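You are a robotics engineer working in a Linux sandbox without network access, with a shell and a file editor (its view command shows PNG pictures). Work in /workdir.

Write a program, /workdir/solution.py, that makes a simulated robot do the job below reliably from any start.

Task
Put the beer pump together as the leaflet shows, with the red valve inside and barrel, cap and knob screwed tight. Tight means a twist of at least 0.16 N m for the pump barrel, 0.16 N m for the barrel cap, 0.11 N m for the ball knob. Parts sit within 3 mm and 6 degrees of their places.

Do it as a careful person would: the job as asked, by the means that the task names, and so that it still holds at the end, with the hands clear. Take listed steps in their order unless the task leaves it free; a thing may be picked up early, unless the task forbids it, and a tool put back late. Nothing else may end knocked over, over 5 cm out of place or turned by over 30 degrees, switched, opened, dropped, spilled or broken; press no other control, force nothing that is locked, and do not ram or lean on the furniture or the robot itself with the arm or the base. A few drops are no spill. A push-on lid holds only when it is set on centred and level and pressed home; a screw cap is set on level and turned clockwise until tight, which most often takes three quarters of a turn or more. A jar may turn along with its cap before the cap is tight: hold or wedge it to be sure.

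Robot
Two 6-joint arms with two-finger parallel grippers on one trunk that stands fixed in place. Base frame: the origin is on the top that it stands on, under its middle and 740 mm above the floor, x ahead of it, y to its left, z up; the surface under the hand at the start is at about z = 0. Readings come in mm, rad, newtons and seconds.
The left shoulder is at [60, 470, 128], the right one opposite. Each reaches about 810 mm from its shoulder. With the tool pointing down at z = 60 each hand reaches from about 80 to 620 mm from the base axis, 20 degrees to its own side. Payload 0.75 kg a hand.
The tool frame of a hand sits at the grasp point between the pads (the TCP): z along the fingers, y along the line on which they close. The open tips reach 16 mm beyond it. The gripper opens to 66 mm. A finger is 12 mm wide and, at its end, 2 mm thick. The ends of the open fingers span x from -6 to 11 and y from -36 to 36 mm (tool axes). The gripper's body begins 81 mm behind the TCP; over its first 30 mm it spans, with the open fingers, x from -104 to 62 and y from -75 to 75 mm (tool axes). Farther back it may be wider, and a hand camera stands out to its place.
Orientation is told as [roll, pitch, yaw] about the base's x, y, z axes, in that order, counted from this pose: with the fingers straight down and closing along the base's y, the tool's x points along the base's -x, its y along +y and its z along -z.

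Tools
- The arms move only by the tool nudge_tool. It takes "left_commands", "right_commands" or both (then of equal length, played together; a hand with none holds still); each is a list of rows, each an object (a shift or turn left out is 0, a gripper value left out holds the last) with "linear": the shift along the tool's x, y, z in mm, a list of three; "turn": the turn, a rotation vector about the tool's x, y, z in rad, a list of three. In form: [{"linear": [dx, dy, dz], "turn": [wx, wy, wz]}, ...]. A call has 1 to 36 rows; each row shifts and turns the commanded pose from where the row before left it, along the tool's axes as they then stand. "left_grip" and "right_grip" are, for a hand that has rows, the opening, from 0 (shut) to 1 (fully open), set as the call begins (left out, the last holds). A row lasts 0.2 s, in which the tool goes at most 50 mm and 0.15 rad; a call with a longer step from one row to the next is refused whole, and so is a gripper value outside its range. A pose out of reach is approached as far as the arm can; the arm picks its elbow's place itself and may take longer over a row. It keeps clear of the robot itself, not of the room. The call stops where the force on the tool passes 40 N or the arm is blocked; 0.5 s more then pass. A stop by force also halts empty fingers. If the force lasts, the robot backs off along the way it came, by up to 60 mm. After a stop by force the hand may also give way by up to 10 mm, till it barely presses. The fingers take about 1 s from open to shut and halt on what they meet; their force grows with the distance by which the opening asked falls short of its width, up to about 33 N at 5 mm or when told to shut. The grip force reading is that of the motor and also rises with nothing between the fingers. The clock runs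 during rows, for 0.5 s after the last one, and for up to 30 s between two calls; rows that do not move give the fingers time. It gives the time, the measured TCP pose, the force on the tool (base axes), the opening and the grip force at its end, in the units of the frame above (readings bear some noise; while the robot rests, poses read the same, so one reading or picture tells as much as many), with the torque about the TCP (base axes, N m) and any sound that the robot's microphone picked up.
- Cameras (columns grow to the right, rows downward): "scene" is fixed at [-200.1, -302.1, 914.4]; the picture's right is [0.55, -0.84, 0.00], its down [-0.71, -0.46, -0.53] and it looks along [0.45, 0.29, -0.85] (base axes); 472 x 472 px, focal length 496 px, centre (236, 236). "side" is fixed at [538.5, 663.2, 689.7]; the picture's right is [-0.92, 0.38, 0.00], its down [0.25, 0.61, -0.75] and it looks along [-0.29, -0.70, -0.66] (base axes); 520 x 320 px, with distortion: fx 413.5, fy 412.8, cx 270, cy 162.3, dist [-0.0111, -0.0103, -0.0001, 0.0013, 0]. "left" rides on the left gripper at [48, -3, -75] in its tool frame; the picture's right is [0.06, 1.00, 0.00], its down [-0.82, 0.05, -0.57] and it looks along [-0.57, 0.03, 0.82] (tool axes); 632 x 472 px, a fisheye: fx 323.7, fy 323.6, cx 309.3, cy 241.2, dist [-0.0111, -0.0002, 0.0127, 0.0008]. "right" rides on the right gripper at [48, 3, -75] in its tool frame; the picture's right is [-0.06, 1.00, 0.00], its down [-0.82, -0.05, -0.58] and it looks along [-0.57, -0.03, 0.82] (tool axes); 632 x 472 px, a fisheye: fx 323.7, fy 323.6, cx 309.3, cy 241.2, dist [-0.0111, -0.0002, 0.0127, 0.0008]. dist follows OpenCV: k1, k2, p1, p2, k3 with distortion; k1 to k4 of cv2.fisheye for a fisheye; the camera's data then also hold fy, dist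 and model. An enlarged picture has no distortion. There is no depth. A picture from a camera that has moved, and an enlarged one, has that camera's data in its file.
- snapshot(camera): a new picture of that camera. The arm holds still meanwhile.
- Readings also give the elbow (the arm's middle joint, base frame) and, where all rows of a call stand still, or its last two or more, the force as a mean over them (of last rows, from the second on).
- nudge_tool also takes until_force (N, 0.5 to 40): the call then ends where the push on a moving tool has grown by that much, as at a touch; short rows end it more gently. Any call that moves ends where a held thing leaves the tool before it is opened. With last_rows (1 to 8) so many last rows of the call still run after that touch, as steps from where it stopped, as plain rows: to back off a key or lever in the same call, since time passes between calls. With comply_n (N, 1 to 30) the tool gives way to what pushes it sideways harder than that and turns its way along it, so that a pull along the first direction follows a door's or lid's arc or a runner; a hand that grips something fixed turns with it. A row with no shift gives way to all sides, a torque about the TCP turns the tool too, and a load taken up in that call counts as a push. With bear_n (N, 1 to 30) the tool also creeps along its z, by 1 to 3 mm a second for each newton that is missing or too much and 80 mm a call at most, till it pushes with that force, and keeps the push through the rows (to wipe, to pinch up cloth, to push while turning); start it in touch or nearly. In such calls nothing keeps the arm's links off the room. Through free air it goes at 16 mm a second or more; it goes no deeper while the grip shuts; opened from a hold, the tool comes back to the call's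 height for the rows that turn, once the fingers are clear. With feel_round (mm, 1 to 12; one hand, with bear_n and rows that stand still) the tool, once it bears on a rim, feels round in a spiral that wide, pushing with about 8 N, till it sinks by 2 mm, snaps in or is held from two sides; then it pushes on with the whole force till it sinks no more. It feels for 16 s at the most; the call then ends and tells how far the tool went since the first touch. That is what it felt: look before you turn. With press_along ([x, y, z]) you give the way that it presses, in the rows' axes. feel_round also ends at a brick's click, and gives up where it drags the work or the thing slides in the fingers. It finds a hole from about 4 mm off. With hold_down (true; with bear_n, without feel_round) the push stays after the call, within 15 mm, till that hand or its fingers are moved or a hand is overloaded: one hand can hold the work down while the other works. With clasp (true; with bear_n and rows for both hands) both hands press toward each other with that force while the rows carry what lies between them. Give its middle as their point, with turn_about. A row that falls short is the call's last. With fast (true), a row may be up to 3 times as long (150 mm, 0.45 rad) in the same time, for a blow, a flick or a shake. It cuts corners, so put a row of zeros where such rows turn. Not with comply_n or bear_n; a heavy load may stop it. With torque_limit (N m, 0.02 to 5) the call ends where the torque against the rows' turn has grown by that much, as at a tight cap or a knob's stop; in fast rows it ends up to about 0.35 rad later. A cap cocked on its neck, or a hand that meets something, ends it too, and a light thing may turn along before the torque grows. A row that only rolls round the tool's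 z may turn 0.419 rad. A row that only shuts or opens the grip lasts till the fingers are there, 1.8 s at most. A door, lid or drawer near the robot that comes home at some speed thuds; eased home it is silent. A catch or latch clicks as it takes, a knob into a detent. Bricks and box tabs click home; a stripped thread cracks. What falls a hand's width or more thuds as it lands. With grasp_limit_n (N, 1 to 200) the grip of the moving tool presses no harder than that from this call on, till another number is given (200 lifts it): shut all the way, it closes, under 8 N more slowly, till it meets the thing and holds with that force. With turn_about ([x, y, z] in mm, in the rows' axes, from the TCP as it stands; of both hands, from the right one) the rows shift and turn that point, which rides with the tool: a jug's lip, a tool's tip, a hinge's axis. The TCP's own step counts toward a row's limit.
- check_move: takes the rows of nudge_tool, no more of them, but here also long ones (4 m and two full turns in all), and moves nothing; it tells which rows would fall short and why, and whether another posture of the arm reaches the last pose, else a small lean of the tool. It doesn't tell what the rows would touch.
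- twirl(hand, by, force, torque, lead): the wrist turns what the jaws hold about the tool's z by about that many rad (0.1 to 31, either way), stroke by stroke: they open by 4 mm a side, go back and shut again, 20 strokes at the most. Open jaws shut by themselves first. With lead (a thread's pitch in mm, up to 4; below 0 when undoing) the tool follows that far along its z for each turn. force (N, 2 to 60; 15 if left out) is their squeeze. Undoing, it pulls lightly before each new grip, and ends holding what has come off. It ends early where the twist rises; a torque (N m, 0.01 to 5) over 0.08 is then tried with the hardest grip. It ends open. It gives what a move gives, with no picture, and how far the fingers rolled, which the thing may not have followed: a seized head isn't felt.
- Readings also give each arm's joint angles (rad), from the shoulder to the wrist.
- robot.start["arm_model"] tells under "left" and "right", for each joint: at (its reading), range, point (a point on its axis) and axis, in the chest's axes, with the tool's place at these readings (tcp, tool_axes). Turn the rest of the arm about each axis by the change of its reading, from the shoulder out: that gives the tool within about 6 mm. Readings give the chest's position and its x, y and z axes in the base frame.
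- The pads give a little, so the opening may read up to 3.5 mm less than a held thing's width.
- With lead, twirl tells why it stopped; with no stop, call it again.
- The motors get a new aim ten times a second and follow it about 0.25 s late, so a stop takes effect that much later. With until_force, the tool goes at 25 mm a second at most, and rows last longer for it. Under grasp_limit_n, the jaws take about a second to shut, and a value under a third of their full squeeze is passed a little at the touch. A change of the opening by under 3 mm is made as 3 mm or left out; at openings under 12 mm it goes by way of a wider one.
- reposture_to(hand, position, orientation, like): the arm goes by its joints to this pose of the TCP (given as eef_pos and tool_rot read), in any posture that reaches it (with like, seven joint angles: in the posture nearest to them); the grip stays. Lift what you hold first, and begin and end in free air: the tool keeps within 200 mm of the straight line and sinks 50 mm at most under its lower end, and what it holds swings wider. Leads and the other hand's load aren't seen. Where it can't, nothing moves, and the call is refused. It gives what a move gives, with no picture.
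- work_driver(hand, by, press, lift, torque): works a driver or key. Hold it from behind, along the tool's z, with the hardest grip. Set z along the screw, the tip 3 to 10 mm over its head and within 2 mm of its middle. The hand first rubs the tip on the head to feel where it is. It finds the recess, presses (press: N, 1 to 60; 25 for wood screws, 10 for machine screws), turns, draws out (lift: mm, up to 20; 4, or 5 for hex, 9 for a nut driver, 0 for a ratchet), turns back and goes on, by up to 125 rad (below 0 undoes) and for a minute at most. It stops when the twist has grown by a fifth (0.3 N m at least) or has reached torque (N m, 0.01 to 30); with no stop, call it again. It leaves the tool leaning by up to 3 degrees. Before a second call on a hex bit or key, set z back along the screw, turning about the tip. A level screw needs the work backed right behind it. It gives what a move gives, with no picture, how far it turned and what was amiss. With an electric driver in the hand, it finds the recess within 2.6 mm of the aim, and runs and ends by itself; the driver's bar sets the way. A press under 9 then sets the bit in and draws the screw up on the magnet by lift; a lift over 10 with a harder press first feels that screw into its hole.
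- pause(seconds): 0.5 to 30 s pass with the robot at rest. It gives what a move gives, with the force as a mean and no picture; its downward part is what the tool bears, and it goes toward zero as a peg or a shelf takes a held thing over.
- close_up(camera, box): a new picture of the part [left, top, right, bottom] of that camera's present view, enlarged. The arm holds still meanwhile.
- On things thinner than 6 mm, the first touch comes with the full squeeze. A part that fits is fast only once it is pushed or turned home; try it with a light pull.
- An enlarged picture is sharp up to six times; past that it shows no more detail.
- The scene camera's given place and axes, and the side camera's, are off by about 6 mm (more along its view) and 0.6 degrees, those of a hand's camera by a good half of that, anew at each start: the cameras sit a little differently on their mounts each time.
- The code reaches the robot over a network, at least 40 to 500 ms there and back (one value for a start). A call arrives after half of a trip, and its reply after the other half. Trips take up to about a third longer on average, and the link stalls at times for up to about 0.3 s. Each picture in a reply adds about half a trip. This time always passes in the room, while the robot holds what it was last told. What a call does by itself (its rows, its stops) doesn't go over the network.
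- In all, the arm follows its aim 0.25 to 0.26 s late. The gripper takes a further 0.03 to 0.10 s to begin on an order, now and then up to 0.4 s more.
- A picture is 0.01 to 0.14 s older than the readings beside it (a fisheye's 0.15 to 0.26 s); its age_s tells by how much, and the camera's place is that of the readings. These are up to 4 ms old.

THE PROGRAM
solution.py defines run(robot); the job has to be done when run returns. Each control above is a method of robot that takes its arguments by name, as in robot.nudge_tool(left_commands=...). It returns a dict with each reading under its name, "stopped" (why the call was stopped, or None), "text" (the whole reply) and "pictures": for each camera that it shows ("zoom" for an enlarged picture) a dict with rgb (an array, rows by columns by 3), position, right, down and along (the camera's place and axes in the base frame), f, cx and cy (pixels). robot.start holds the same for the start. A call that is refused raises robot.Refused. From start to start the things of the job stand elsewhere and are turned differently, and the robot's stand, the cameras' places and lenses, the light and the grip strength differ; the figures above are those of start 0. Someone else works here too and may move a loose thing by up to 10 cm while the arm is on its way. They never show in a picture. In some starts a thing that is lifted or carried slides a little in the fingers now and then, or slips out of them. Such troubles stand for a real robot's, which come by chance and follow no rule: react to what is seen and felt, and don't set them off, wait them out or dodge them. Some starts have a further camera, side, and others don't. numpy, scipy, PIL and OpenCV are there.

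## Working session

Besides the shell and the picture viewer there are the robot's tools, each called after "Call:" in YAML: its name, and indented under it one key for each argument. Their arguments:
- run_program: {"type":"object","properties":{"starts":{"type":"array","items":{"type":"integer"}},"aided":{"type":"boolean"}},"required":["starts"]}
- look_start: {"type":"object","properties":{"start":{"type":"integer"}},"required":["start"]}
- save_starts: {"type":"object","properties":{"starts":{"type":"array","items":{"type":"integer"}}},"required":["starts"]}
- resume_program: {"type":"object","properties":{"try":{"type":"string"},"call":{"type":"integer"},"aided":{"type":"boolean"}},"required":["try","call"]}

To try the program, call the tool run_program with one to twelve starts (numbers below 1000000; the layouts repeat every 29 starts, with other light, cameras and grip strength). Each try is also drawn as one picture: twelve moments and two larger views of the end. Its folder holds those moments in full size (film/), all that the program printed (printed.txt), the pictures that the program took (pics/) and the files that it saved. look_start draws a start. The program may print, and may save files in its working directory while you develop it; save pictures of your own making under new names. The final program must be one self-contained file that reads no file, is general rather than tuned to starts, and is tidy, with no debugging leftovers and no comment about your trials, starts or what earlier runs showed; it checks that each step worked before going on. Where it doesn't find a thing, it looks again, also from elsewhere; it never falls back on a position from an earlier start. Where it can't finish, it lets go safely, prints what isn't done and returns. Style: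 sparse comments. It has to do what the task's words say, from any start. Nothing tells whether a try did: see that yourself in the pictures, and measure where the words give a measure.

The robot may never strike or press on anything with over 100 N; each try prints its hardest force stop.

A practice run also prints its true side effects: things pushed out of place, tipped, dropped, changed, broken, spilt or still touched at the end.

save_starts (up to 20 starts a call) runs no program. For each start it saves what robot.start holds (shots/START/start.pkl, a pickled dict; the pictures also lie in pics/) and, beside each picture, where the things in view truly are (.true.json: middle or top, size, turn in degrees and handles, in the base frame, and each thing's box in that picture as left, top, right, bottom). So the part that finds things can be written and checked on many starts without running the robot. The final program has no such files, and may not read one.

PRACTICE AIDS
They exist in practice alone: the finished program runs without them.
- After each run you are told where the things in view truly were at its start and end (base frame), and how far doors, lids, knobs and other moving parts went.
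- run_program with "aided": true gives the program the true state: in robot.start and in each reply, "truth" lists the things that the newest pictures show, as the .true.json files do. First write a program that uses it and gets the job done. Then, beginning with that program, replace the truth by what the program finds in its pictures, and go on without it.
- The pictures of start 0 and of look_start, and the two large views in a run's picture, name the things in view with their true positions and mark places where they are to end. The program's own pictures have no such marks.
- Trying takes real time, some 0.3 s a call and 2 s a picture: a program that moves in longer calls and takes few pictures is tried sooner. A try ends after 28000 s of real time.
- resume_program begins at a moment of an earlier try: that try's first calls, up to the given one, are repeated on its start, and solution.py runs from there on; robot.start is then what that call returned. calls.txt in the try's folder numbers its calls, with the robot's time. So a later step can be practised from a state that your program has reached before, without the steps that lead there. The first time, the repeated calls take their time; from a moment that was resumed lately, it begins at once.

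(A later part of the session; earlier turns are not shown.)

```bash
cd /workdir && grep -v "^  File\|^    raise\|^Traceback" runs/031_start0/printed.txt | head -150
```

```text
spot pump body True 0.87 1.00 [314.26  37.5    0.34] [-0.02  0.02  1.  ]
spot pump body True 0.92 1.00 [314.53  34.99   0.89] [-0.02  0.03  1.  ]
cal left [1. 2. 2. 2. 2.] [304.28  48.63   0.  ]
spot pump body True 0.86 1.00 [315.71  39.62 -16.55] [0.01 0.01 1.  ]
cal right [1. 2. 2. 2. 2. 3. 2. 2. 1. 1.] [308.19  51.04   0.  ]
spot check valve True 0.93 1.00 [413.72 101.54  -0.05] [0. 0. 1.]
spot pump barrel True 0.77 0.91 [386.76 -46.23  22.77] [ 0.7  -0.71 -0.03]
spot pump plunger True 0.89 1.00 [444.27 150.94  -0.13] [ 0. -0.  1.]
spot ball knob True 0.33 1.00 [ 576.15 -372.57   11.57] [ 0.27 -0.94  0.21]
spot barrel cap True 0.82 0.82 [  91.35 -151.18    0.65] [0.01 0.01 1.  ]
spot ball knob True 0.95 1.00 [175.36  24.88  12.27] [-0.96  0.16  0.21]
spot drying block True 0.63 1.00 [311.02 292.42  -0.07] [ 0.   -0.01  1.  ]
found [('body', [308.0, 51.0, 42.0]), ('block', [311.0, 292.0, 9.0]), ('valve', [414.0, 102.0, 12.0]), ('barrel', [432.0, -92.0, 21.0]), ('plunger', [445.0, 151.0, 88.0]), ('cap', [91.0, -151.0, 12.0]), ('knob', [154.0, 28.0, 16.0])] (array([633.5,  72.8]), -94)
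== ck stand call 60 pics 26 cpu 89
stand left [210. 140.   0.] 0.4094053086561106 0
inspect pump body 0.94 1.00 [ 0.28 -0.16  0.58]
close left pump body width 47.0 [1.42 0.61 2.07]
held pump body ['0.92', '0.93', '0.92', '0.93', '0.91'] [-1.89 -0.1   0.93] [ 0.03 -0.    0.  ]
place pump body [ 0.32 -0.15  1.56]
cal left [2. 4. 2. 3. 1. 3. 2. 2. 1. 1. 2. 1. 2. 2.] [209.06 140.06   0.  ]
cal right [2. 4. 2. 3. 1. 4. 2. 3. 2. 1. 2. 1. 2. 2. 2. 2. 1. 2.] [209.5  140.09   0.  ]
== ck valve call 108 pics 36 cpu 108
shift check valve left slant -0.36 16 [410.  60.   0.] 1.0
inspect check valve 1.00 1.00 [0.44 0.21 0.56]
close left check valve width 19.4 [-0.65  0.18  1.65]
held check valve ['0.86', '0.82', '0.82', '0.82', '0.86'] [ 1.36 -0.13 -0.86] [ 0.02 -0.    0.01]
place check valve [ 0.05 -0.84  1.49]
inspect check valve 0.82 1.00 [-0.3  -0.34  0.68]
close left check valve width 19.4 [-0.28 -1.18  3.01]
held check valve ['0.97', '0.98', '0.96', '0.38', '0.97'] [ 1.13 -0.05 -0.97] [-0.01 -0.    0.  ]
line up 0.90 0.77 [-0.06 -0.04  0.61]
  lower 9 9.0 [ 0.64 -0.5 ]
  STOP 155 stopped in row 5 (left hand): the force on the tool changed by as much as was asked; the c
  lower -4 5.6 [ 0.17 -1.22]
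held check valve ['0.97', '0.98', '0.97', '0.13', '0.97'] [-0.    0.03  0.02] [-0. -0.  0.]
line up 0.93 0.77 [0.16 0.24 0.68]
  lower 9 7.8 [ 0.43 -0.15]
  STOP 164 stopped in row 4 (left hand): the force on the tool changed by as much as was asked; the c
  lower -4 6.8 [ 0.03 -2.14]
held check valve ['0.96', '0.98', '0.95', '0.13', '0.96'] [-0.02  0.01  0.07] [-0. -0.  0.]
line up 0.97 0.75 [-0.05  0.01  0.77]
  lower 9 12.1 [0.09 0.43]
held check valve ['0.97', '0.98', '0.97', '0.73', '0.97'] [ 0.06 -0.01 -0.1 ] [-0. -0.  0.]
line up 0.91 0.78 [-0.16  0.05  0.64]
  lower 9 10.3 [1.14 0.88]
  STOP 198 stopped in row 5 (left hand): the force on the tool changed by as much as was asked; the c
  lower -4 6.2 [ 0.44 -0.26]
held check valve ['0.98', '0.98', '0.97', '0.14', '0.96'] [-0.03 -0.    0.06] [ 0. -0. -0.]
line up 0.93 0.78 [ 0.08 -0.1   0.7 ]
  lower 9 12.2 [ 1.1  -0.42]
<run_path>.Trouble: the check valve doesn't go on
Trouble: the check valve doesn't go on.
held check valve ['0.93', '0.94', '0.94', '0.93', '0.93'] [ 0.04 -0.01 -0.12] [ 0. -0. -0.]
place check valve [ 0.85 -1.15  1.02]
cal left [2. 4. 2. 3. 1. 4. 2. 3. 2. 1. 2. 1. 2. 2. 2. 2. 1. 2. 2. 2.] [209.61 140.14   0.  ]
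cal right [2. 4. 2. 3. 1. 4. 2. 3. 2. 1. 2. 1. 2. 2. 3. 2. 1. 2. 2. 2. 3. 1.] [209.49 140.36   0.  ]
== ck valve call 240 pics 49 cpu 131
inspect check valve 0.81 1.00 [-0.51 -1.25  0.58]
close left check valve width 19.4 [-0.15 -1.04  1.19]
held check valve ['0.97', '0.97', '0.98', '0.35', '0.96'] [ 0.98 -0.11 -0.76] [-0.01 -0.    0.  ]
line up 0.98 0.65 [0.05 0.04 0.65]
  lower 9 8.9 [0.35 0.3 ]
  STOP 262 stopped in row 5 (left hand): the force on the tool changed by as much as was asked; the c
  lower -4 4.5 [ 0.74 -0.54]
held check valve ['0.97', '0.98', '0.98', '0.36', '0.97'] [ 0.15  0.02 -0.18] [-0. -0.  0.]
line up 0.97 0.70 [0.16 0.45 0.69]
  lower 9 11.4 [-0.1  -0.19]
  STOP 275 stopped in row 5 (left hand): the force on the tool changed by as much as was asked; the c
  lower -4 3.9 [ 0.79 -0.25]
held check valve ['0.97', '0.98', '0.97', '0.37', '0.97'] [ 0.01 -0.03 -0.07] [ 0. -0. -0.]
line up 0.97 0.69 [-0.35 -0.44  0.7 ]
  lower 9 9.1 [-0.24 -0.65]
  STOP 288 stopped in row 5 (left hand): the force on the tool changed by as much as was asked; the c
  lower -4 4.5 [ 0.3  -1.38]
held check valve ['0.97', '0.98', '0.97', '0.37', '0.97'] [-0.01  0.    0.02] [-0.  0.  0.]
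line up 0.97 0.67 [0.14 0.07 0.58]
  lower 9 7.1 [0.04 0.92]
  STOP 301 stopped in row 4 (left hand): the force on the tool changed by as much as was asked; the c
  lower -4 3.9 [0.52 1.1 ]
held check valve ['0.97', '0.98', '0.97', '0.37', '0.97'] [ 0.   -0.02 -0.04] [ 0.  0. -0.]
line up 0.97 0.69 [-0.14  0.25  0.71]
  lower 9 11.9 [1.13 0.99]
  STOP 310 stopped in row 5 (left hand): the force on the tool changed by as much as was asked; the c
  lower -4 4.5 [2.09 0.01]
<run_path>.Trouble: the check valve doesn't go on
Trouble: the check valve doesn't go on.
held check valve ['0.93', '0.93', '0.93', '0.94', '0.93'] [0.54 0.01 0.35] [-0. -0.  0.]
place check valve [-0.77 -0.68  0.82]
cal left [2. 3. 2. 3. 1. 4. 2. 3. 2. 1. 2. 1. 2. 2. 3. 2. 1. 2. 2. 2. 3. 1. 1. 2.] [209.43 140.42   0.  ]
cal right [2. 3. 2. 3. 1. 4. 2. 3. 2. 1. 2. 1. 2. 2. 3. 2. 1. 2. 2. 2. 3. 1. 1. 2. 2. 2.] [209.43 140.48   0.  ]
== ck valve call 339 pics 60 cpu 142
inspect check valve 0.82 1.00 [-0.37 -0.26  0.55]
close left check valve width 19.4 [ 0.34  0.92 -0.59]
  STOP 354 stopped in row 8 (left hand): the held thing left the tool; the commanded pose is now the 
  SOUND 354 ['heard: thud']
<run_path>.Trouble: the check valve slipped out of the fingers
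Trouble: the check valve slipped out of the fingers.
cal left [2. 3. 3. 3. 1. 4. 2. 3. 2. 1. 2. 1. 2. 2. 3. 2. 1. 2. 2. 2. 3. 1. 1. 2. 2. 2. 2. 1.] [209.5  140.47   0.  ]
cal right [2. 3. 3. 3. 1. 4. 2. 3. 2. 1. 2. 1. 2. 2. 3. 2. 1. 2. 2. 2. 3. 1. 1. 2. 2. 2. 2. 1. 4. 2.] [209.52 140.42   0.  ]
measure check valve 0.17 0.59 [-0.23 -0.34  4.87] [-0. -0.]
measure check valve 0.03 1.00 [-0.15 -0.21 -3.37] [-0. -0.]
measure check valve 0.06 1.00 [ 0.23 -1.16 12.02] [ 0.   -0.01]
spot check valve True 0.96 1.00 [291.17 153.03   0.05] [0. 0. 1.]
== ck valve call 383 pics 70 cpu 157
inspect check valve 0.99 1.00 [ 0.37 -0.44  0.4 ]
close left check valve width 19.4 [-0.14 -1.1  -0.05]
held check valve ['0.98', '0.97', '0.97', '0.12', '0.97'] [-0.5  -0.13 -0.88] [-0.01 -0.    0.  ]
line up 0.97 0.87 [-0.43  0.07  0.61]
  lower 9 9.1 [-0.83 -0.  ]
  STOP 404 stopped in row 5 (left hand): the force on the tool changed by as much as was asked; the c
  lower -4 2.4 [-1.1  0.5]
measure check valve 0.86 1.00 [0.08 0.05 0.33] [0. 0.]
The check valve is in place.
== ck barrel call 413 pics 73 cpu 159
shift pump barrel right slant 1.32 75 [320.  30.   0.] 1.0
inspect pump barrel 0.87 0.92 [ 1.28 -0.2   0.6 ]
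close right pump barrel width 36.5 [-0.37  2.12 -1.36]
held pump barrel ['0.92', '0.91', '0.91', '0.38', '0.92'] [-0.35  0.08 -0.4 ] [ 0.01  0.   -0.03]
place pump barrel [0.49 0.59 0.95]
inspect pump barrel 0.74 1.00 [1.22 1.39 0.07]
close left pump barrel width 37.3 [ 0.94  0.3  -1.44]
held pump barrel ['0.78', '0.79', '0.73', '0.45', '0.78'] [ 0.57  0.45 -1.46] [ 0.01 -0.01  0.  ]
line up 0.79 0.34 [0.37 0.09 0.06]
  lower 16 15.8 [ 0.62 -0.  ]
  lower 15.5 16.0 [-0.35  0.28]
  lower 2.5 7.0 [ 0.54 -0.96]
== ck barrel_on call 476 pics 77 cpu 167
close right pump body width 15.7 [ 0.35 -0.03 -0.2 ]
  stroke 5.4 rise 4.3 twist 0.07 False [0.72 0.58]
  stroke 11.0 rise 2.2 twist 0.10 False [1.02 0.27]
  stroke 16.6 rise 0.7 twist 0.09 False [2.01 0.09]
  stroke 18.7 rise 0.1 twist -0.27 True [0.27 0.98]
  tighten [0.17 0.33 0.26 0.16 0.06 0.16 0.16 0.18 0.17 0.3 ]
  stroke 18.7 rise -0.8 twist -0.30 True [-0.32  1.6 ]
  tighten [0.17 0.37 0.37 0.33 0.38]
measure pump barrel 0.90 0.84 [ 1.07 -1.03  1.37] [0. 0.]
The pump barrel is in place.
== ck plunger call 588 pics 78 cpu 170
inspect pump plunger 0.91 1.00 [-0.46  1.36 -0.04]
close left pump plunger width 6.8 [-0.31 -0.17  1.88]
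held pump plunger ['0.80', '0.78', '0.73', '0.72', '0.86'] [ 0.18  0.38 -1.71] [-0.03 -0.    0.  ]
line up 0.63 0.55 [0.42 1.13 0.02]
  lower 101 100.5 [-3.   -0.26]
  lower 9 9.9 [-0.61 -0.48]
  lower -4 1.9 [-1.05  0.  ]
measure pump plunger 0.91 1.00 [-0.39 -0.05 -1.47] [ 0. -0.]
The pump plunger is in place.
== ck cap call 631 pics 81 cpu 172
shift barrel cap right slant -0.12 9 [140. -90.   0.] 1.0
inspect barrel cap 0.00 1.00 [0. 0. 0.]
```

View /workdir/runs/031_start0/film.png

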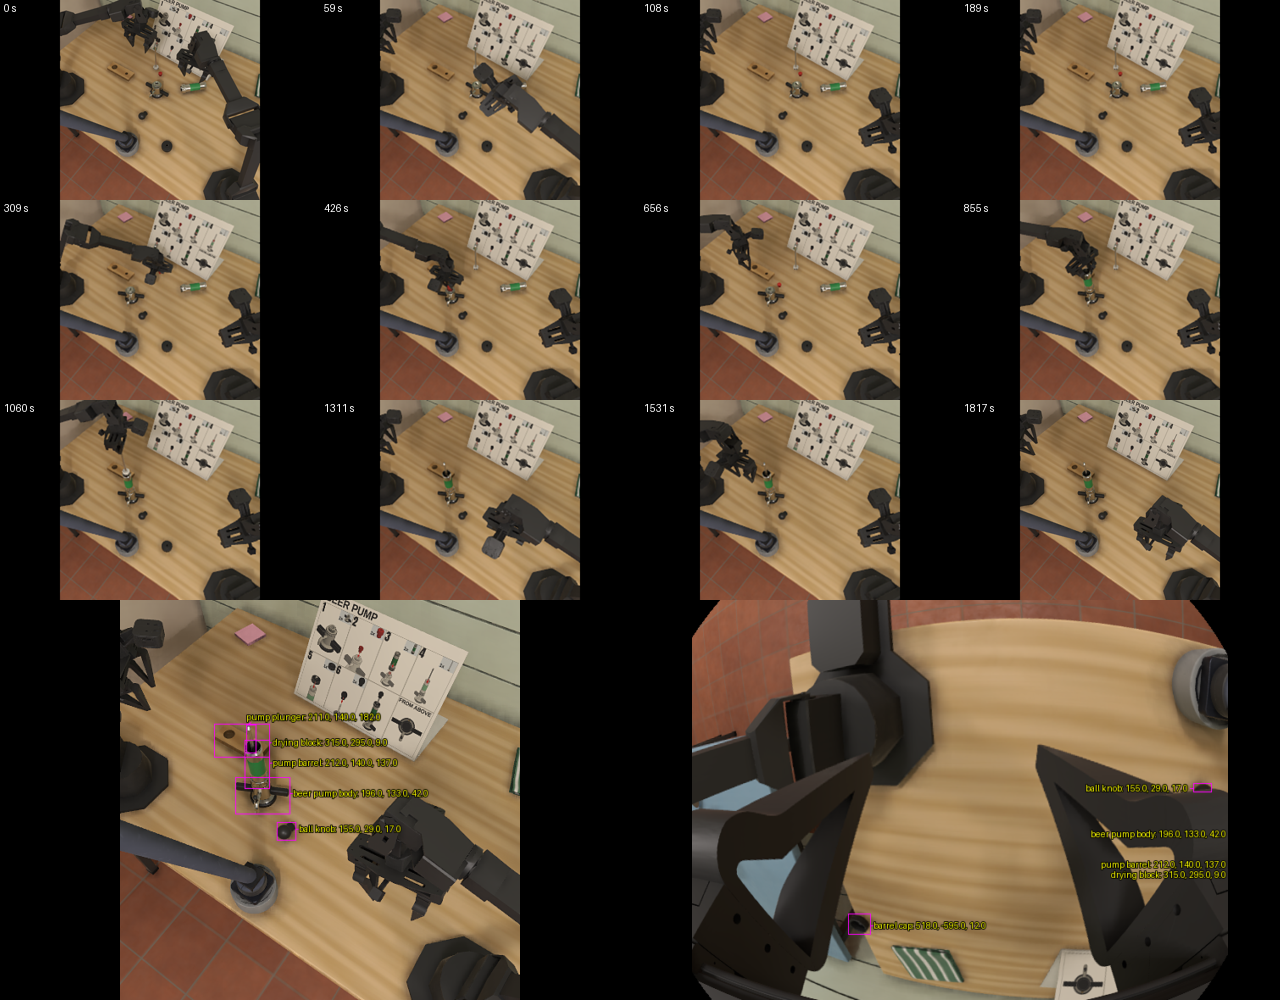

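```bash
cd /workdir && grep -v "^  File\|^    raise\|^Traceback" runs/031_start0/printed.txt | sed -n 150,215p; ls runs/031_start0 | grep -v "^ov\|^rec"; ls -la --time-style=full-iso runs/031_start0/ck* 
```

```text
inspect barrel cap 0.00 1.00 [0. 0. 0.]
spot barrel cap True 0.67 1.00 [  90.52 -245.37    0.24] [ 0. -0.  1.]
shift barrel cap right slant -0.24 9 [140. -90.   0.] 1.0
inspect barrel cap 0.69 1.00 [ 1.85 -0.25  1.61]
close right barrel cap width 45.4 [0.82 0.4  0.84]
<run_path>.Trouble: there is no room to set the barrel cap down
Trouble: there is no room to set the barrel cap down.
<run_path>.Trouble: there is no room to set the barrel cap down
Trouble: there is no room to set the barrel cap down.
cal left [3. 4. 3. 3. 1. 4. 2. 3. 2. 1. 2. 1. 3. 2. 3. 2. 1. 2. 2. 2. 3. 1. 2. 2. 2. 2. 1. 2. 4. 2. 7. 6.] [210.21 140.67   0.  ]
  SOUND 664 ['heard: thud']
cal right [3. 4. 3. 3. 2. 4. 2. 2. 3. 2. 2. 1. 3. 3. 4. 1. 2. 1. 1. 2. 3. 1. 2. 2. 1. 2. 1. 2. 4. 2. 7. 6. 9. 6.] [209.94 140.57   0.  ]
== ck cap call 670 pics 91 cpu 197
shift barrel cap right slant -0.12 9 [140. -90.   0.] 1.0
inspect barrel cap 0.00 1.00 [0. 0. 0.]
spot barrel cap False 0.50 0.43 [299.38 -35.26  11.59] [-0.94 -0.28  0.21]
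<run_path>.Trouble: the barrel cap can't be found
Trouble: the barrel cap can't be found.
<run_path>.Trouble: there is no room to set the barrel cap down
Trouble: there is no room to set the barrel cap down.
cal left [3. 4. 3. 3. 2. 4. 2. 2. 3. 2. 2. 1. 3. 3. 4. 1. 2. 1. 1. 2. 3. 1. 2. 2. 1. 2. 1. 2. 4. 2. 6. 6. 9. 6. 6. 4.] [209.35 141.13   0.  ]
cal right [3. 4. 3. 3. 1. 5. 2. 2. 3. 2. 2. 1. 3. 3. 5. 1. 2. 1. 1. 2. 3. 2. 2. 2. 1. 3. 1. 2. 4. 1. 7. 6. 8. 6. 6. 5. 7. 7.] [209.57 140.72   0.  ]
== ck cap call 766 pics 120 cpu 246
shift barrel cap right slant 1.08 9 [308.5   0.   24. ] 6.123233995736766e-17
inspect barrel cap 0.00 1.00 [0. 0. 0.]
spot barrel cap False 0.30 1.00 [ 585.05 -408.59   11.62] [-0.11  0.97  0.21]
spot barrel cap False 0.35 1.00 [ 576.32 -371.85   11.58] [ 0.28 -0.94  0.21]
spot barrel cap False 0.36 1.00 [ 578.28 -372.41   11.65] [ 0.4  -0.89  0.21]
spot barrel cap False 0.32 1.00 [ 578.5  -373.5    11.57] [ 0.29 -0.93  0.21]
spot barrel cap False 0.43 0.49 [   9.22 -140.63   11.6 ] [-0.98 -0.02  0.21]
spot barrel cap True 0.28 1.00 [ 595.48 -392.54   23.97] [-0.67  0.74 -0.  ]
<run_path>.Trouble: the barrel cap can't be found
Trouble: the barrel cap can't be found.
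<run_path>.Trouble: there is no room to set the barrel cap down
Trouble: there is no room to set the barrel cap down.
cal left [3. 4. 3. 4. 1. 5. 2. 2. 3. 2. 2. 2. 3. 3. 4. 1. 2. 1. 2. 3. 3. 2. 2. 3. 1. 3. 1. 2. 4. 1. 6. 6. 8. 6. 6. 4. 7. 7. 4. 4.] [209.91 140.79   0.  ]
cal right [3. 5. 3. 4. 1. 5. 2. 3. 4. 3. 2. 2. 3. 3. 5. 2. 3. 1. 2. 3. 3. 2. 2. 3. 1. 3. 1. 2. 5. 1. 6. 6. 8. 5. 6. 4. 7. 6. 4. 4. 3. 7.] [210.16 140.62   0.  ]
== ck cap call 866 pics 154 cpu 319
shift barrel cap right slant -0.24 9 [350.  30.   0.] 1.0
inspect barrel cap 0.00 0.35 [0. 0. 0.]
spot barrel cap True 0.40 0.63 [415.18 406.75  24.14] [-0.97  0.24  0.  ]
spot barrel cap False 0.52 0.66 [ 359.85 -401.57   11.6 ] [-0.96 -0.21  0.21]
spot barrel cap False 0.41 1.00 [ 577.62 -372.38   11.61] [ 0.24 -0.95  0.21]
spot barrel cap True 0.17 0.39 [ 48.36 -21.77  24.01] [-0.98  0.19 -0.  ]
spot barrel cap False 0.37 1.00 [ 575.62 -373.1    11.6 ] [ 0.25 -0.94  0.21]
spot barrel cap False 0.38 1.00 [ 581.32 -405.72   11.61] [0.35 0.91 0.21]
spot barrel cap True 0.40 0.72 [ 602.77 -417.86    0.02] [ 0. -0.  1.]
<run_path>.Trouble: the barrel cap can't be found
Trouble: the barrel cap can't be found.
<run_path>.Trouble: there is no room to set the barrel cap down
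Trouble: there is no room to set the barrel cap down.
Not done: the barrel cap isn't fitted.
Not done: the ball knob isn't fitted.
END calls 951 pics 185 cpu 385
calls.txt
ck_barrel.pkl
ck_barrel_on.pkl
ck_cap.pkl
ck_plunger.pkl
ck_stand.pkl
ck_valve.pkl
film
film.png
pics
printed.txt
solution.py
trace.txt
-rw-r--r-- 1 agent agent 2982482 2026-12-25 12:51:42.316851421 +0000 runs/031_start0/ck_barrel.pkl
-rw-r--r-- 1 agent agent 2982659 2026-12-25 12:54:16.159914529 +0000 runs/031_start0/ck_barrel_on.pkl
-rw-r--r-- 1 agent agent 2989376 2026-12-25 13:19:15.291994784 +0000 runs/031_start0/ck_cap.pkl
-rw-r--r-- 1 agent agent 2982323 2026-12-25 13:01:41.652894958 +0000 runs/031_start0/ck_plunger.pkl
-rw-r--r-- 1 agent agent 2970844 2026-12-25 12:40:39.918376352 +0000 runs/031_start0/ck_stand.pkl
-rw-r--r-- 1 agent agent 2982641 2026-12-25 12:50:51.031128242 +0000 runs/031_start0/ck_valve.pkl
```

```bash
cd /workdir && awk '/== ck cap call 631/{f=1} f{print; n++} n>75{exit}' runs/031_start0/trace.txt | cut -c1-230
```

```text
   >> == ck cap call 631 pics 81 cpu 172
   >> shift barrel cap right slant -0.12 9 [140. -90.   0.] 1.0
632 nudge right=15 right_grip=1.0 t=1101.9 | r p [  92.7 -142.7   64.2] z [-2.1 -6.4] F [-0.3  0.7  1.7] tw -0.00 q6 0.09 w 65.7
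633 pause seconds=0.7 t=1103.2 | r p [  92.7 -142.8   63.7] z [-2.1 -6.4] F [-0.3  0.7  1.4] tw -0.02 q6 0.09 w 65.7
634 close camera=right box=[220, 71, 392, 235] t=None pic 82
   >> inspect barrel cap 0.00 1.00 [0. 0. 0.]
635 snaps camera=right t=None pic 83
636 nudge right=12 right_grip=1.0 t=1107.2 | r p [ 149.5 -349.6  300.6] z [10.6 13.1] F [0.  0.9 2.7] tw -0.00 q6 0.10 w 65.7
637 nudge left=12 left_grip=1.0 t=1110.3 | l p [216.7  12.  265.4] z [-21.6 -17.4] F [-2.5  4.8 -2.7] tw -0.07 q6 0.93 w 65.9
638 pause seconds=0.7 t=1111.6 | l p [216.7  11.2 265.1] z [-21.6 -17.4] F [-2.7  5.4 -2.4] tw -0.08 q6 0.93 w 65.9
639 snaps camera=left t=None pic 84
640 nudge left=14 left_grip=1.0 t=1118.5 | l p [148.5 350.3 304.7] z [ 10.8 -13.2] F [2.  0.  2.5] tw -0.05 q6 0.05 w 65.9
641 nudge right=12 right_grip=1.0 t=1121.5 | r p [ 194.4 -291.   275.9] z [-13.6  -4.8] F [-3.2 -2.1 -3. ] tw 0.06 q6 1.06 w 65.7
642 pause seconds=0.7 t=1122.8 | r p [ 194.5 -290.9  276.1] z [-13.6  -4.8] F [-2.3 -1.8 -2.6] tw 0.05 q6 1.06 w 65.7
643 snaps camera=right t=None pic 85
644 close camera=right box=[325, 8, 402, 78] t=None pic 86
   >> spot barrel cap True 0.67 1.00 [  90.52 -245.37    0.24] [ 0. -0.  1.]
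   >> shift barrel cap right slant -0.24 9 [140. -90.   0.] 1.0
645 nudge right=16 right_grip=1.0 t=1134.5 | r p [  96.3 -232.8   62.8] z [ -7.2 -11.6] F [0.4 0.8 2.3] tw -0.06 q6 0.29 w 65.7
646 pause seconds=0.7 t=1135.8 | r p [  96.1 -233.4   61.6] z [ -7.2 -11.6] F [0.5 0.7 1.5] tw -0.02 q6 0.29 w 65.7
647 close camera=right box=[218, 74, 392, 242] t=None pic 87
   >> inspect barrel cap 0.69 1.00 [ 1.85 -0.25  1.61]
648 nudge right=2 t=1137.1 | r p [  96.4 -237.9   44. ] z [ -6.8 -11.5] F [0.2 0.4 1.6] tw -0.01 q6 0.29 w 65.7
649 nudge right=3 t=1138.3 | r p [  93.5 -243.7   22.3] z [ -6.8 -11.9] F [0.2 0.6 1.1] tw -0.04 q6 0.29 w 65.7
650 pause seconds=0.7 t=1139.6 | r p [  93.  -244.    21.7] z [ -6.8 -12. ] F [0.3 0.6 1.8] tw -0.02 q6 0.29 w 65.7
651 nudge right=1 t=1140.4 | r p [  93.4 -244.3   17.5] z [ -6.8 -11.9] F [-0.6  0.6  1.6] tw -0.09 q6 0.28 w 65.7
652 pause seconds=0.7 t=1141.7 | r p [  93.4 -244.5   17.1] z [ -6.8 -12. ] F [-0.2 -0.   4.5] tw 0.05 q6 0.28 w 65.7
653 nudge right=1 right_grip=0.0 t=1143.7 | r p [  92.6 -244.4   17.1] z [ -6.9 -12. ] F [-0.5  1.8  5.1] tw 0.01 q6 0.29 w 45.4
654 pause seconds=0.7 t=1144.9 | r p [  92.6 -244.4   17.1] z [ -6.9 -12. ] F [-0.4  3.   5.7] tw 0.04 q6 0.29 w 45.4
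   >> close right barrel cap width 45.4 [0.82 0.4  0.84]
655 nudge right=4 t=1146.4 | r p [  92.7 -245.3   42.2] z [ -6.8 -12. ] F [ 0.7 -0.2 -3.8] tw 0.01 q6 0.31 w 45.4
   >> Trouble: there is no room to set the barrel cap down.
   >> Trouble: there is no room to set the barrel cap down.
656 nudge right=12 t=1150.4 | r p [ 150.6 -349.7  302.6] z [10.8 12.8] F [-0.6  1.6  2.3] tw -0.06 q6 0.10 w 45.4
657 nudge left=7 left_grip=1.0 t=1153.0 | l p [165.8 226.6 203.9] z [14.5 -9.6] F [0.8 0.7 1.6] tw -0.03 q6 0.35 w 65.9
658 pause seconds=0.7 t=1154.3 | l p [166.1 227.2 203. ] z [14.6 -9.5] F [0.7 0.3 1.9] tw -0.07 q6 0.35 w 65.9
659 close camera=left box=[166, 67, 330, 472] t=None pic 88
660 nudge left=27 left_grip=1.0 t=1161.2 | l p [377.4 172.6 148.7] z [-42.6 -11.2] F [-5.3  2.8 -0.5] tw 0.07 q6 -2.46 w 65.9
661 pause seconds=0.7 t=1162.6 | l p [377.7 172.5 148.6] z [-42.6 -11.2] F [-5.7  3.  -0.4] tw 0.08 q6 -2.46 w 65.9
662 close camera=left box=[207, 54, 385, 412] t=None pic 89
   >> cal left [3. 4. 3. 3. 1. 4. 2. 3. 2. 1. 2. 1. 3. 2. 3. 2. 1. 2. 2. 2. 3. 1. 2. 2. 2. 2. 1. 2. 4. 2. 7. 6.] [210.21 140.67   0.  ]
663 nudge left=22 left_grip=1.0 t=1170.9 | l p [150.6 352.1 298.8] z [ 10.4 -13.6] F [1.3 0.1 1.5] tw -0.06 q6 0.00 w 65.9
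   >>   SOUND 664 ['heard: thud']
664 nudge right=13 right_grip=1.0 t=1174.8 | r p [196.4  -3.3 171.9] z [-5.3 33.4] F [0.3 0.2 1.7] tw 0.01 q6 -0.74 w 66.1
665 pause seconds=0.7 t=1176.1 | r p [195.9  -3.2 171.4] z [-5.3 33.4] F [0.3 0.2 1.9] tw -0.01 q6 -0.74 w 66.1
666 close camera=right box=[205, 70, 367, 448] t=None pic 90
667 nudge right=20 right_grip=1.0 t=1181.3 | r p [141.5  82.  181.1] z [23.5  4.4] F [-0.1  1.7  2.4] tw 0.05 q6 1.55 w 66.1
668 pause seconds=0.7 t=1182.6 | r p [142.   82.1 180.4] z [23.5  4.4] F [-0.2  1.1  2. ] tw 0.03 q6 1.55 w 66.1
669 close camera=right box=[271, 18, 496, 472] t=None pic 91
   >> cal right [3. 4. 3. 3. 2. 4. 2. 2. 3. 2. 2. 1. 3. 3. 4. 1. 2. 1. 1. 2. 3. 1. 2. 2. 1. 2. 1. 2. 4. 2. 7. 6. 9. 6.] [209.94 140.57   0.  ]
670 pause seconds=0.5 t=1186.5 | r p [141.9  82.3 179.3] z [23.5  4.4] F [-0.   0.7  1.2] tw 0.03 q6 1.55 w 66.1
   >> == ck cap call 670 pics 91 cpu 197
   >> shift barrel cap right slant -0.12 9 [140. -90.   0.] 1.0
671 nudge right=17 right_grip=1.0 t=1194.9 | r p [  96.2 -246.8   83.9] z [-6.5 -2.2] F [0.1 0.1 1.1] tw -0.03 q6 1.04 w 66.1
672 pause seconds=0.7 t=1196.2 | r p [  96.2 -246.7   83.4] z [-6.5 -2.2] F [0.1 0.4 1.9] tw -0.00 q6 1.04 w 66.1
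673 close camera=right box=[223, 80, 402, 251] t=None pic 92
   >> inspect barrel cap 0.00 1.00 [0. 0. 0.]
674 snaps camera=right t=None pic 93
675 nudge right=13 right_grip=1.0 t=1201.3 | r p [ 118.8 -221.7  269.4] z [ -3.9 -19.3] F [-1.2 -3.7 -2.7] tw -0.07 q6 -0.16 w 66.1
676 pause seconds=0.7 t=1202.6 | r p [ 118.9 -221.5  269.7] z [ -3.8 -19.3] F [-0.5 -3.6 -2.4] tw -0.05 q6 -0.16 w 66.1
677 snaps camera=right t=None pic 94
678 nudge right=17 right_grip=1.0 t=1208.1 | r p [ 277.5 -124.3  290.1] z [-7.4 10.8] F [-3.8 -3.7 -2.8] tw 0.06 q6 1.21 w 66.1
679 pause seconds=0.7 t=1209.4 | r p [ 277.8 -123.3  290. ] z [-7.3 11.1] F [-2.1 -2.4 -1.8] tw 0.03 q6 1.21 w 66.1
680 snaps camera=right t=None pic 95
681 nudge right=12 t=1214.7 | r p [ 148.3 -349.   300.9] z [10.6 13.4] F [1.3 0.2 2.9] tw 0.00 q6 0.11 w 66.1
682 nudge left=14 left_grip=1.0 t=1218.3 | l p [235.9 232.5 300. ] z [ 2.8 15.9] F [-1.   2.9 -3.4] tw 0.02 q6 -1.22 w 65.9
683 pause seconds=0.7 t=1219.6 | l p [236.2 232.  299.9] z [ 2.7 15.8] F [-1.5  3.2 -2.6] tw 0.03 q6 -1.23 w 65.9
684 snaps camera=left t=None pic 96
685 nudge left=14 left_grip=1.0 t=1223.7 | l p [150.7 351.4 300.3] z [ 10.4 -13.4] F [-0.4 -1.1  2.1] tw 0.01 q6 0.01 w 65.9
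686 nudge right=10 right_grip=1.0 t=1226.4 | r p [ 378.2 -238.9  263.6] z [ -3.7 -17.8] F [-4.9 -3.8 -3.5] tw -0.03 q6 -0.38 w 66.1
687 pause seconds=0.7 t=1227.7 | r p [ 378.4 -238.8  263.7] z [ -3.6 -17.7] F [-4.8 -3.7 -3.1] tw -0.00 q6 -0.38 w 66.1
688 snaps camera=right t=None pic 97
689 nudge right=10 t=1233.2 | r p [ 149.3 -348.8  302. ] z [10.3 13.3] F [2.5 0.8 2.1] tw 0.06 q6 0.10 w 66.1
690 nudge left=10 left_grip=1.0 t=1235.8 | l p [314.6 352.  242.4] z [-13.7   5.4] F [-3.3  1.  -2.3] tw -0.02 q6 0.30 w 65.9
691 pause seconds=0.7 t=1237.2 | l p [314.8 351.9 242.5] z [-13.7   5.4] F [-3.2  1.3 -2. ] tw -0.06 q6 0.30 w 65.9
692 snaps camera=left t=None pic 98
```

```bash
cd /workdir && for d in runs/*; do f=$(ls -t $d/pics/* 2>/dev/null | tail -1); l=$(ls -t $d/pics/* 2>/dev/null | head -1); echo "$d first $(stat -c %y $f 2>/dev/null | cut -c12-19) last $(stat -c %y $l 2>/dev/null| cut -c12-19) sol $(stat -c %y $d/solution.py | cut -c12-19) film $(stat -c %y $d/film.png | cut -c12-19) calls $(wc -l < $d/calls.txt) $(tail -1 $d/calls.txt | cut -c1-50)"; done; nproc; uptime; free -g
```

```text
runs/003_start0 first 00:00:00 last 00:00:00 sol 07:57:59 film 00:00:00 calls 18 18 2.7 s close_up
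runs/004_start0 first 00:00:00 last 00:00:00 sol 08:00:48 film 00:00:00 calls 32 32 35.1 s twirl
runs/005_start16 first 00:00:00 last 00:00:00 sol 08:05:50 film 00:00:00 calls 138 138 221.1 s nudge_tool
runs/005_start20 first 00:00:00 last 00:00:00 sol 08:05:47 film 00:00:00 calls 138 138 289.8 s nudge_tool
runs/005_start9 first 00:00:00 last 00:00:00 sol 08:05:48 film 00:00:00 calls 139 139 204.7 s nudge_tool
runs/006_start20 first 00:00:00 last 00:00:00 sol 08:12:01 film 00:00:00 calls 28 28 38.4 s nudge_tool
runs/007_start20 first 00:00:00 last 00:00:00 sol 08:13:25 film 00:00:00 calls 95 95 121.2 s nudge_tool
runs/008_start20 first 00:00:00 last 00:00:00 sol 08:30:11 film 00:00:00 calls 89 89 100.2 s nudge_tool
runs/008_start38 first 00:00:00 last 00:00:00 sol 08:30:14 film 00:00:00 calls 89 89 86.0 s nudge_tool
runs/008_start74 first 00:00:00 last 00:00:00 sol 08:30:15 film 00:00:00 calls 89 89 110.8 s nudge_tool
runs/009_start0 first 00:00:00 last 00:00:00 sol 08:41:08 film 00:00:00 calls 140 140 391.4 s nudge_tool
runs/010_start0 first 00:00:00 last 00:00:00 sol 08:54:49 film 00:00:00 calls 144 144 197.1 s nudge_tool
runs/011_start0 first 00:00:00 last 00:00:00 sol 09:02:27 film 00:00:00 calls 68 68 128.8 s nudge_tool
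runs/012_start0 first 00:00:00 last 00:00:00 sol 09:14:26 film 00:00:00 calls 92 92 186.7 s close_up
runs/013_start0 first 00:00:00 last 00:00:00 sol 09:21:52 film 00:00:00 calls 95 95 192.1 s nudge_tool
runs/014_start0 first 00:00:00 last 00:00:00 sol 09:27:17 film 00:00:00 calls 97 97 192.9 s nudge_tool
runs/015_start0 first 00:00:00 last 00:00:00 sol 09:29:50 film 00:00:00 calls 133 133 239.0 s pause
runs/016_start0 first 00:00:00 last 00:00:00 sol 09:34:20 film 00:00:00 calls 184 184 326.5 s close_up
runs/017_start0 first 00:00:00 last 00:00:00 sol 09:40:49 film 00:00:00 calls 212 212 489.5 s close_up
runs/018_start0 first 00:00:00 last 00:00:00 sol 09:52:30 film 00:00:00 calls 256 256 440.8 s close_up
runs/019_start0 first  last  sol 09:59:41 film 00:00:00 calls 95 95 182.0 s pause
runs/020_start0 first  last  sol 10:01:43 film 00:00:00 calls 185 185 291.2 s pause
runs/021_start0 first 00:00:00 last 00:00:00 sol 10:08:03 film 00:00:00 calls 248 248 470.0 s snapshot
runs/022_start0 first 00:00:00 last 00:00:00 sol 10:21:02 film 00:00:00 calls 251 251 478.2 s nudge_tool
runs/023_start0 first 00:00:00 last 00:00:00 sol 10:29:35 film 00:00:00 calls 312 312 549.5 s pause
runs/024_start0 first 00:00:00 last 00:00:00 sol 10:35:28 film 00:00:00 calls 396 396 695.8 s pause
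runs/025_start0 first 00:00:00 last 00:00:00 sol 10:44:47 film 00:00:00 calls 471 471 852.6 s pause
runs/026_start0 first 00:00:00 last 00:00:00 sol 10:56:50 film 00:00:00 calls 499 499 900.4 s pause
runs/027_start0 first 00:00:00 last 00:00:00 sol 11:06:15 film 00:00:00 calls 529 529 937.0 s pause
runs/028_start0 first 00:00:00 last 00:00:00 sol 11:10:52 film 00:00:00 calls 601 601 1177.7 s snapshot
runs/029_start0 first 00:00:00 last 00:00:00 sol 11:25:41 film 00:00:00 calls 682 682 1267.0 s nudge_tool
runs/030_start0 first  last  sol 11:46:22 film 00:00:00 calls 504 504 901.2 s pause
runs/031_start0 first 00:00:00 last 00:00:00 sol 12:36:04 film 00:00:00 calls 951 951 1817.1 s snapshot
2
 13:27:21 up  5:36,  0 users,  load average: 0.91, 0.47, 0.28
               total        used        free      shared  buff/cache   available
Mem:               3           0           3           0           0           3
Swap:              0           0           0
```

```bash
cd /workdir && ls -l --time-style=full-iso runs/031_start0/ov*.jpg | awk '{print $7, $9}' | cut -c1-8,19- | sed 's/runs.031_start0.//' | tr '\n' ' ' | fold -w 220; echo; head -5 runs/031_start0/calls.txt; ps aux --sort=-%cpu | head
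```

```text
12:36:07 ov001.jpg 12:36:14 ov002.jpg 12:36:26 ov003.jpg 12:36:32 ov004.jpg 12:36:43 ov005.jpg 12:36:53 ov006.jpg 12:37:04 ov007.jpg 12:37:20 ov008.jpg 12:37:38 ov009.jpg 12:37:46 ov010.jpg 12:38:02 ov011.jpg 12:38:12 ov
012.jpg 12:38:22 ov013.jpg 12:38:38 ov014.jpg 12:38:52 ov015.jpg 12:39:02 ov016.jpg 12:39:12 ov017.jpg 12:39:21 ov018.jpg 12:39:34 ov019.jpg 12:39:45 ov020.jpg 12:39:59 ov021.jpg 12:40:07 ov022.jpg 12:40:16 ov023.jpg 12:
40:30 ov024.jpg 12:40:37 ov025.jpg 12:41:00 ov026.jpg 12:41:19 ov027.jpg 12:41:36 ov028.jpg 12:41:43 ov029.jpg 12:41:52 ov030.jpg 12:41:59 ov031.jpg 12:42:14 ov032.jpg 12:42:20 ov033.jpg 12:42:28 ov034.jpg 12:42:33 ov035
.jpg 12:43:00 ov036.jpg 12:43:13 ov037.jpg 12:43:30 ov038.jpg 12:43:45 ov039.jpg 12:44:05 ov040.jpg 12:44:21 ov041.jpg 12:44:45 ov042.jpg 12:45:09 ov043.jpg 12:45:33 ov044.jpg 12:45:51 ov045.jpg 12:45:57 ov046.jpg 12:46:
08 ov047.jpg 12:46:14 ov048.jpg 12:46:27 ov049.jpg 12:46:43 ov050.jpg 12:47:02 ov051.jpg 12:47:24 ov052.jpg 12:47:45 ov053.jpg 12:48:05 ov054.jpg 12:48:24 ov055.jpg 12:48:45 ov056.jpg 12:48:50 ov057.jpg 12:49:00 ov058.jp
g 12:49:06 ov059.jpg 12:49:18 ov060.jpg 12:49:39 ov061.jpg 12:49:45 ov062.jpg 12:49:58 ov063.jpg 12:50:05 ov064.jpg 12:50:15 ov065.jpg 12:50:24 ov066.jpg 12:50:31 ov067.jpg 12:50:43 ov068.jpg 12:50:47 ov069.jpg 12:50:56 
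ov070.jpg 12:51:13 ov071.jpg 12:51:40 ov072.jpg 12:51:56 ov073.jpg 12:52:25 ov074.jpg 12:52:47 ov075.jpg 12:53:33 ov076.jpg 13:01:39 ov077.jpg 13:01:55 ov078.jpg 13:02:22 ov079.jpg 13:03:42 ov080.jpg 13:04:00 ov081.jpg 1
3:04:03 ov082.jpg 13:04:15 ov083.jpg 13:04:33 ov084.jpg 13:04:39 ov085.jpg 13:04:59 ov086.jpg 13:05:33 ov087.jpg 13:05:48 ov088.jpg 13:06:14 ov089.jpg 13:06:22 ov090.jpg 13:06:46 ov091.jpg 13:06:48 ov092.jpg 13:06:59 ov0
93.jpg 13:07:11 ov094.jpg 13:07:29 ov095.jpg 13:07:42 ov096.jpg 13:08:01 ov097.jpg 13:08:16 ov098.jpg 13:08:30 ov099.jpg 13:08:41 ov100.jpg 13:08:55 ov101.jpg 13:09:16 ov102.jpg 13:09:31 ov103.jpg 13:09:43 ov104.jpg 13:0
9:53 ov105.jpg 13:10:06 ov106.jpg 13:10:17 ov107.jpg 13:10:27 ov108.jpg 13:10:48 ov109.jpg 13:10:52 ov110.jpg 13:11:13 ov111.jpg 13:11:26 ov112.jpg 13:11:36 ov113.jpg 13:11:46 ov114.jpg 13:12:06 ov115.jpg 13:12:25 ov116.
jpg 13:12:35 ov117.jpg 13:12:51 ov118.jpg 13:12:59 ov119.jpg 13:13:34 ov120.jpg 13:13:36 ov121.jpg 13:13:42 ov122.jpg 13:13:47 ov123.jpg 13:13:59 ov124.jpg 13:14:06 ov125.jpg 13:14:22 ov126.jpg 13:14:24 ov127.jpg 13:14:3
4 ov128.jpg 13:14:44 ov129.jpg 13:14:56 ov130.jpg 13:15:10 ov131.jpg 13:15:24 ov132.jpg 13:15:37 ov133.jpg 13:15:48 ov134.jpg 13:15:58 ov135.jpg 13:16:05 ov136.jpg 13:16:10 ov137.jpg 13:16:21 ov138.jpg 13:16:35 ov139.jpg
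 13:16:45 ov140.jpg 13:16:52 ov141.jpg 13:17:03 ov142.jpg 13:17:09 ov143.jpg 13:17:16 ov144.jpg 13:17:20 ov145.jpg 13:17:34 ov146.jpg 13:17:46 ov147.jpg 13:17:53 ov148.jpg 13:18:07 ov149.jpg 13:18:17 ov150.jpg 13:18:27 o
v151.jpg 13:18:50 ov152.jpg 13:19:06 ov153.jpg 13:19:40 ov154.jpg 13:19:42 ov155.jpg 13:19:52 ov156.jpg 13:19:55 ov157.jpg 13:20:05 ov158.jpg 13:20:15 ov159.jpg 13:20:18 ov160.jpg 13:20:34 ov161.jpg 13:20:50 ov162.jpg 13
:21:03 ov163.jpg 13:21:20 ov164.jpg 13:21:35 ov165.jpg 13:21:40 ov166.jpg 13:21:52 ov167.jpg 13:21:58 ov168.jpg 13:22:06 ov169.jpg 13:22:20 ov170.jpg 13:22:29 ov171.jpg 13:22:43 ov172.jpg 13:22:58 ov173.jpg 13:23:12 ov17
4.jpg 13:23:20 ov175.jpg 13:23:29 ov176.jpg 13:23:35 ov177.jpg 13:23:42 ov178.jpg 13:23:53 ov179.jpg 13:23:59 ov180.jpg 13:24:15 ov181.jpg 13:24:20 ov182.jpg 13:24:29 ov183.jpg 13:24:40 ov184.jpg 13:24:42 ov185.jpg 
1 2.8 s close_up
2 7.6 s nudge_tool
3 9.4 s nudge_tool
4 10.7 s pause
5 10.8 s snapshot
USER       PID %CPU %MEM    VSZ   RSS TTY      STAT START   TIME COMMAND
agent     5488 50.0  0.1   7112  4228 ?        R    13:27   0:00 ps aux --sort=-%cpu
agent     5479 12.5  0.0   5784  2844 ?        S    13:27   0:00 bash /dev/fd/3
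root      4533  0.8  0.0      0     0 ?        I    13:04   0:12 [kdamond.0]
root         1  0.6  0.3  67428 13424 ?        S<Ll 07:50   2:17 /process_api --firecracker-init --addr 0.0.0.0:2024 --max-ws-buffer-size 32768 --block-local-connections --log-vsock-port 5002 --control-vsock-port 5001 --listen-vsock-port 2024 --tcp-readiness-only --auth-required
root      4177  0.0  0.0      0     0 ?        I    12:08   0:01 [kworker/0:2-events]
root      4302  0.0  0.0      0     0 ?        I    12:21   0:01 [kworker/1:2-cgroup_pidlist_destroy]
root        15  0.0  0.0      0     0 ?        I    07:50   0:04 [rcu_preempt]
root      4535  0.0  0.0      0     0 ?        I    13:12   0:00 [kworker/1:0-virtio_vsock]
```

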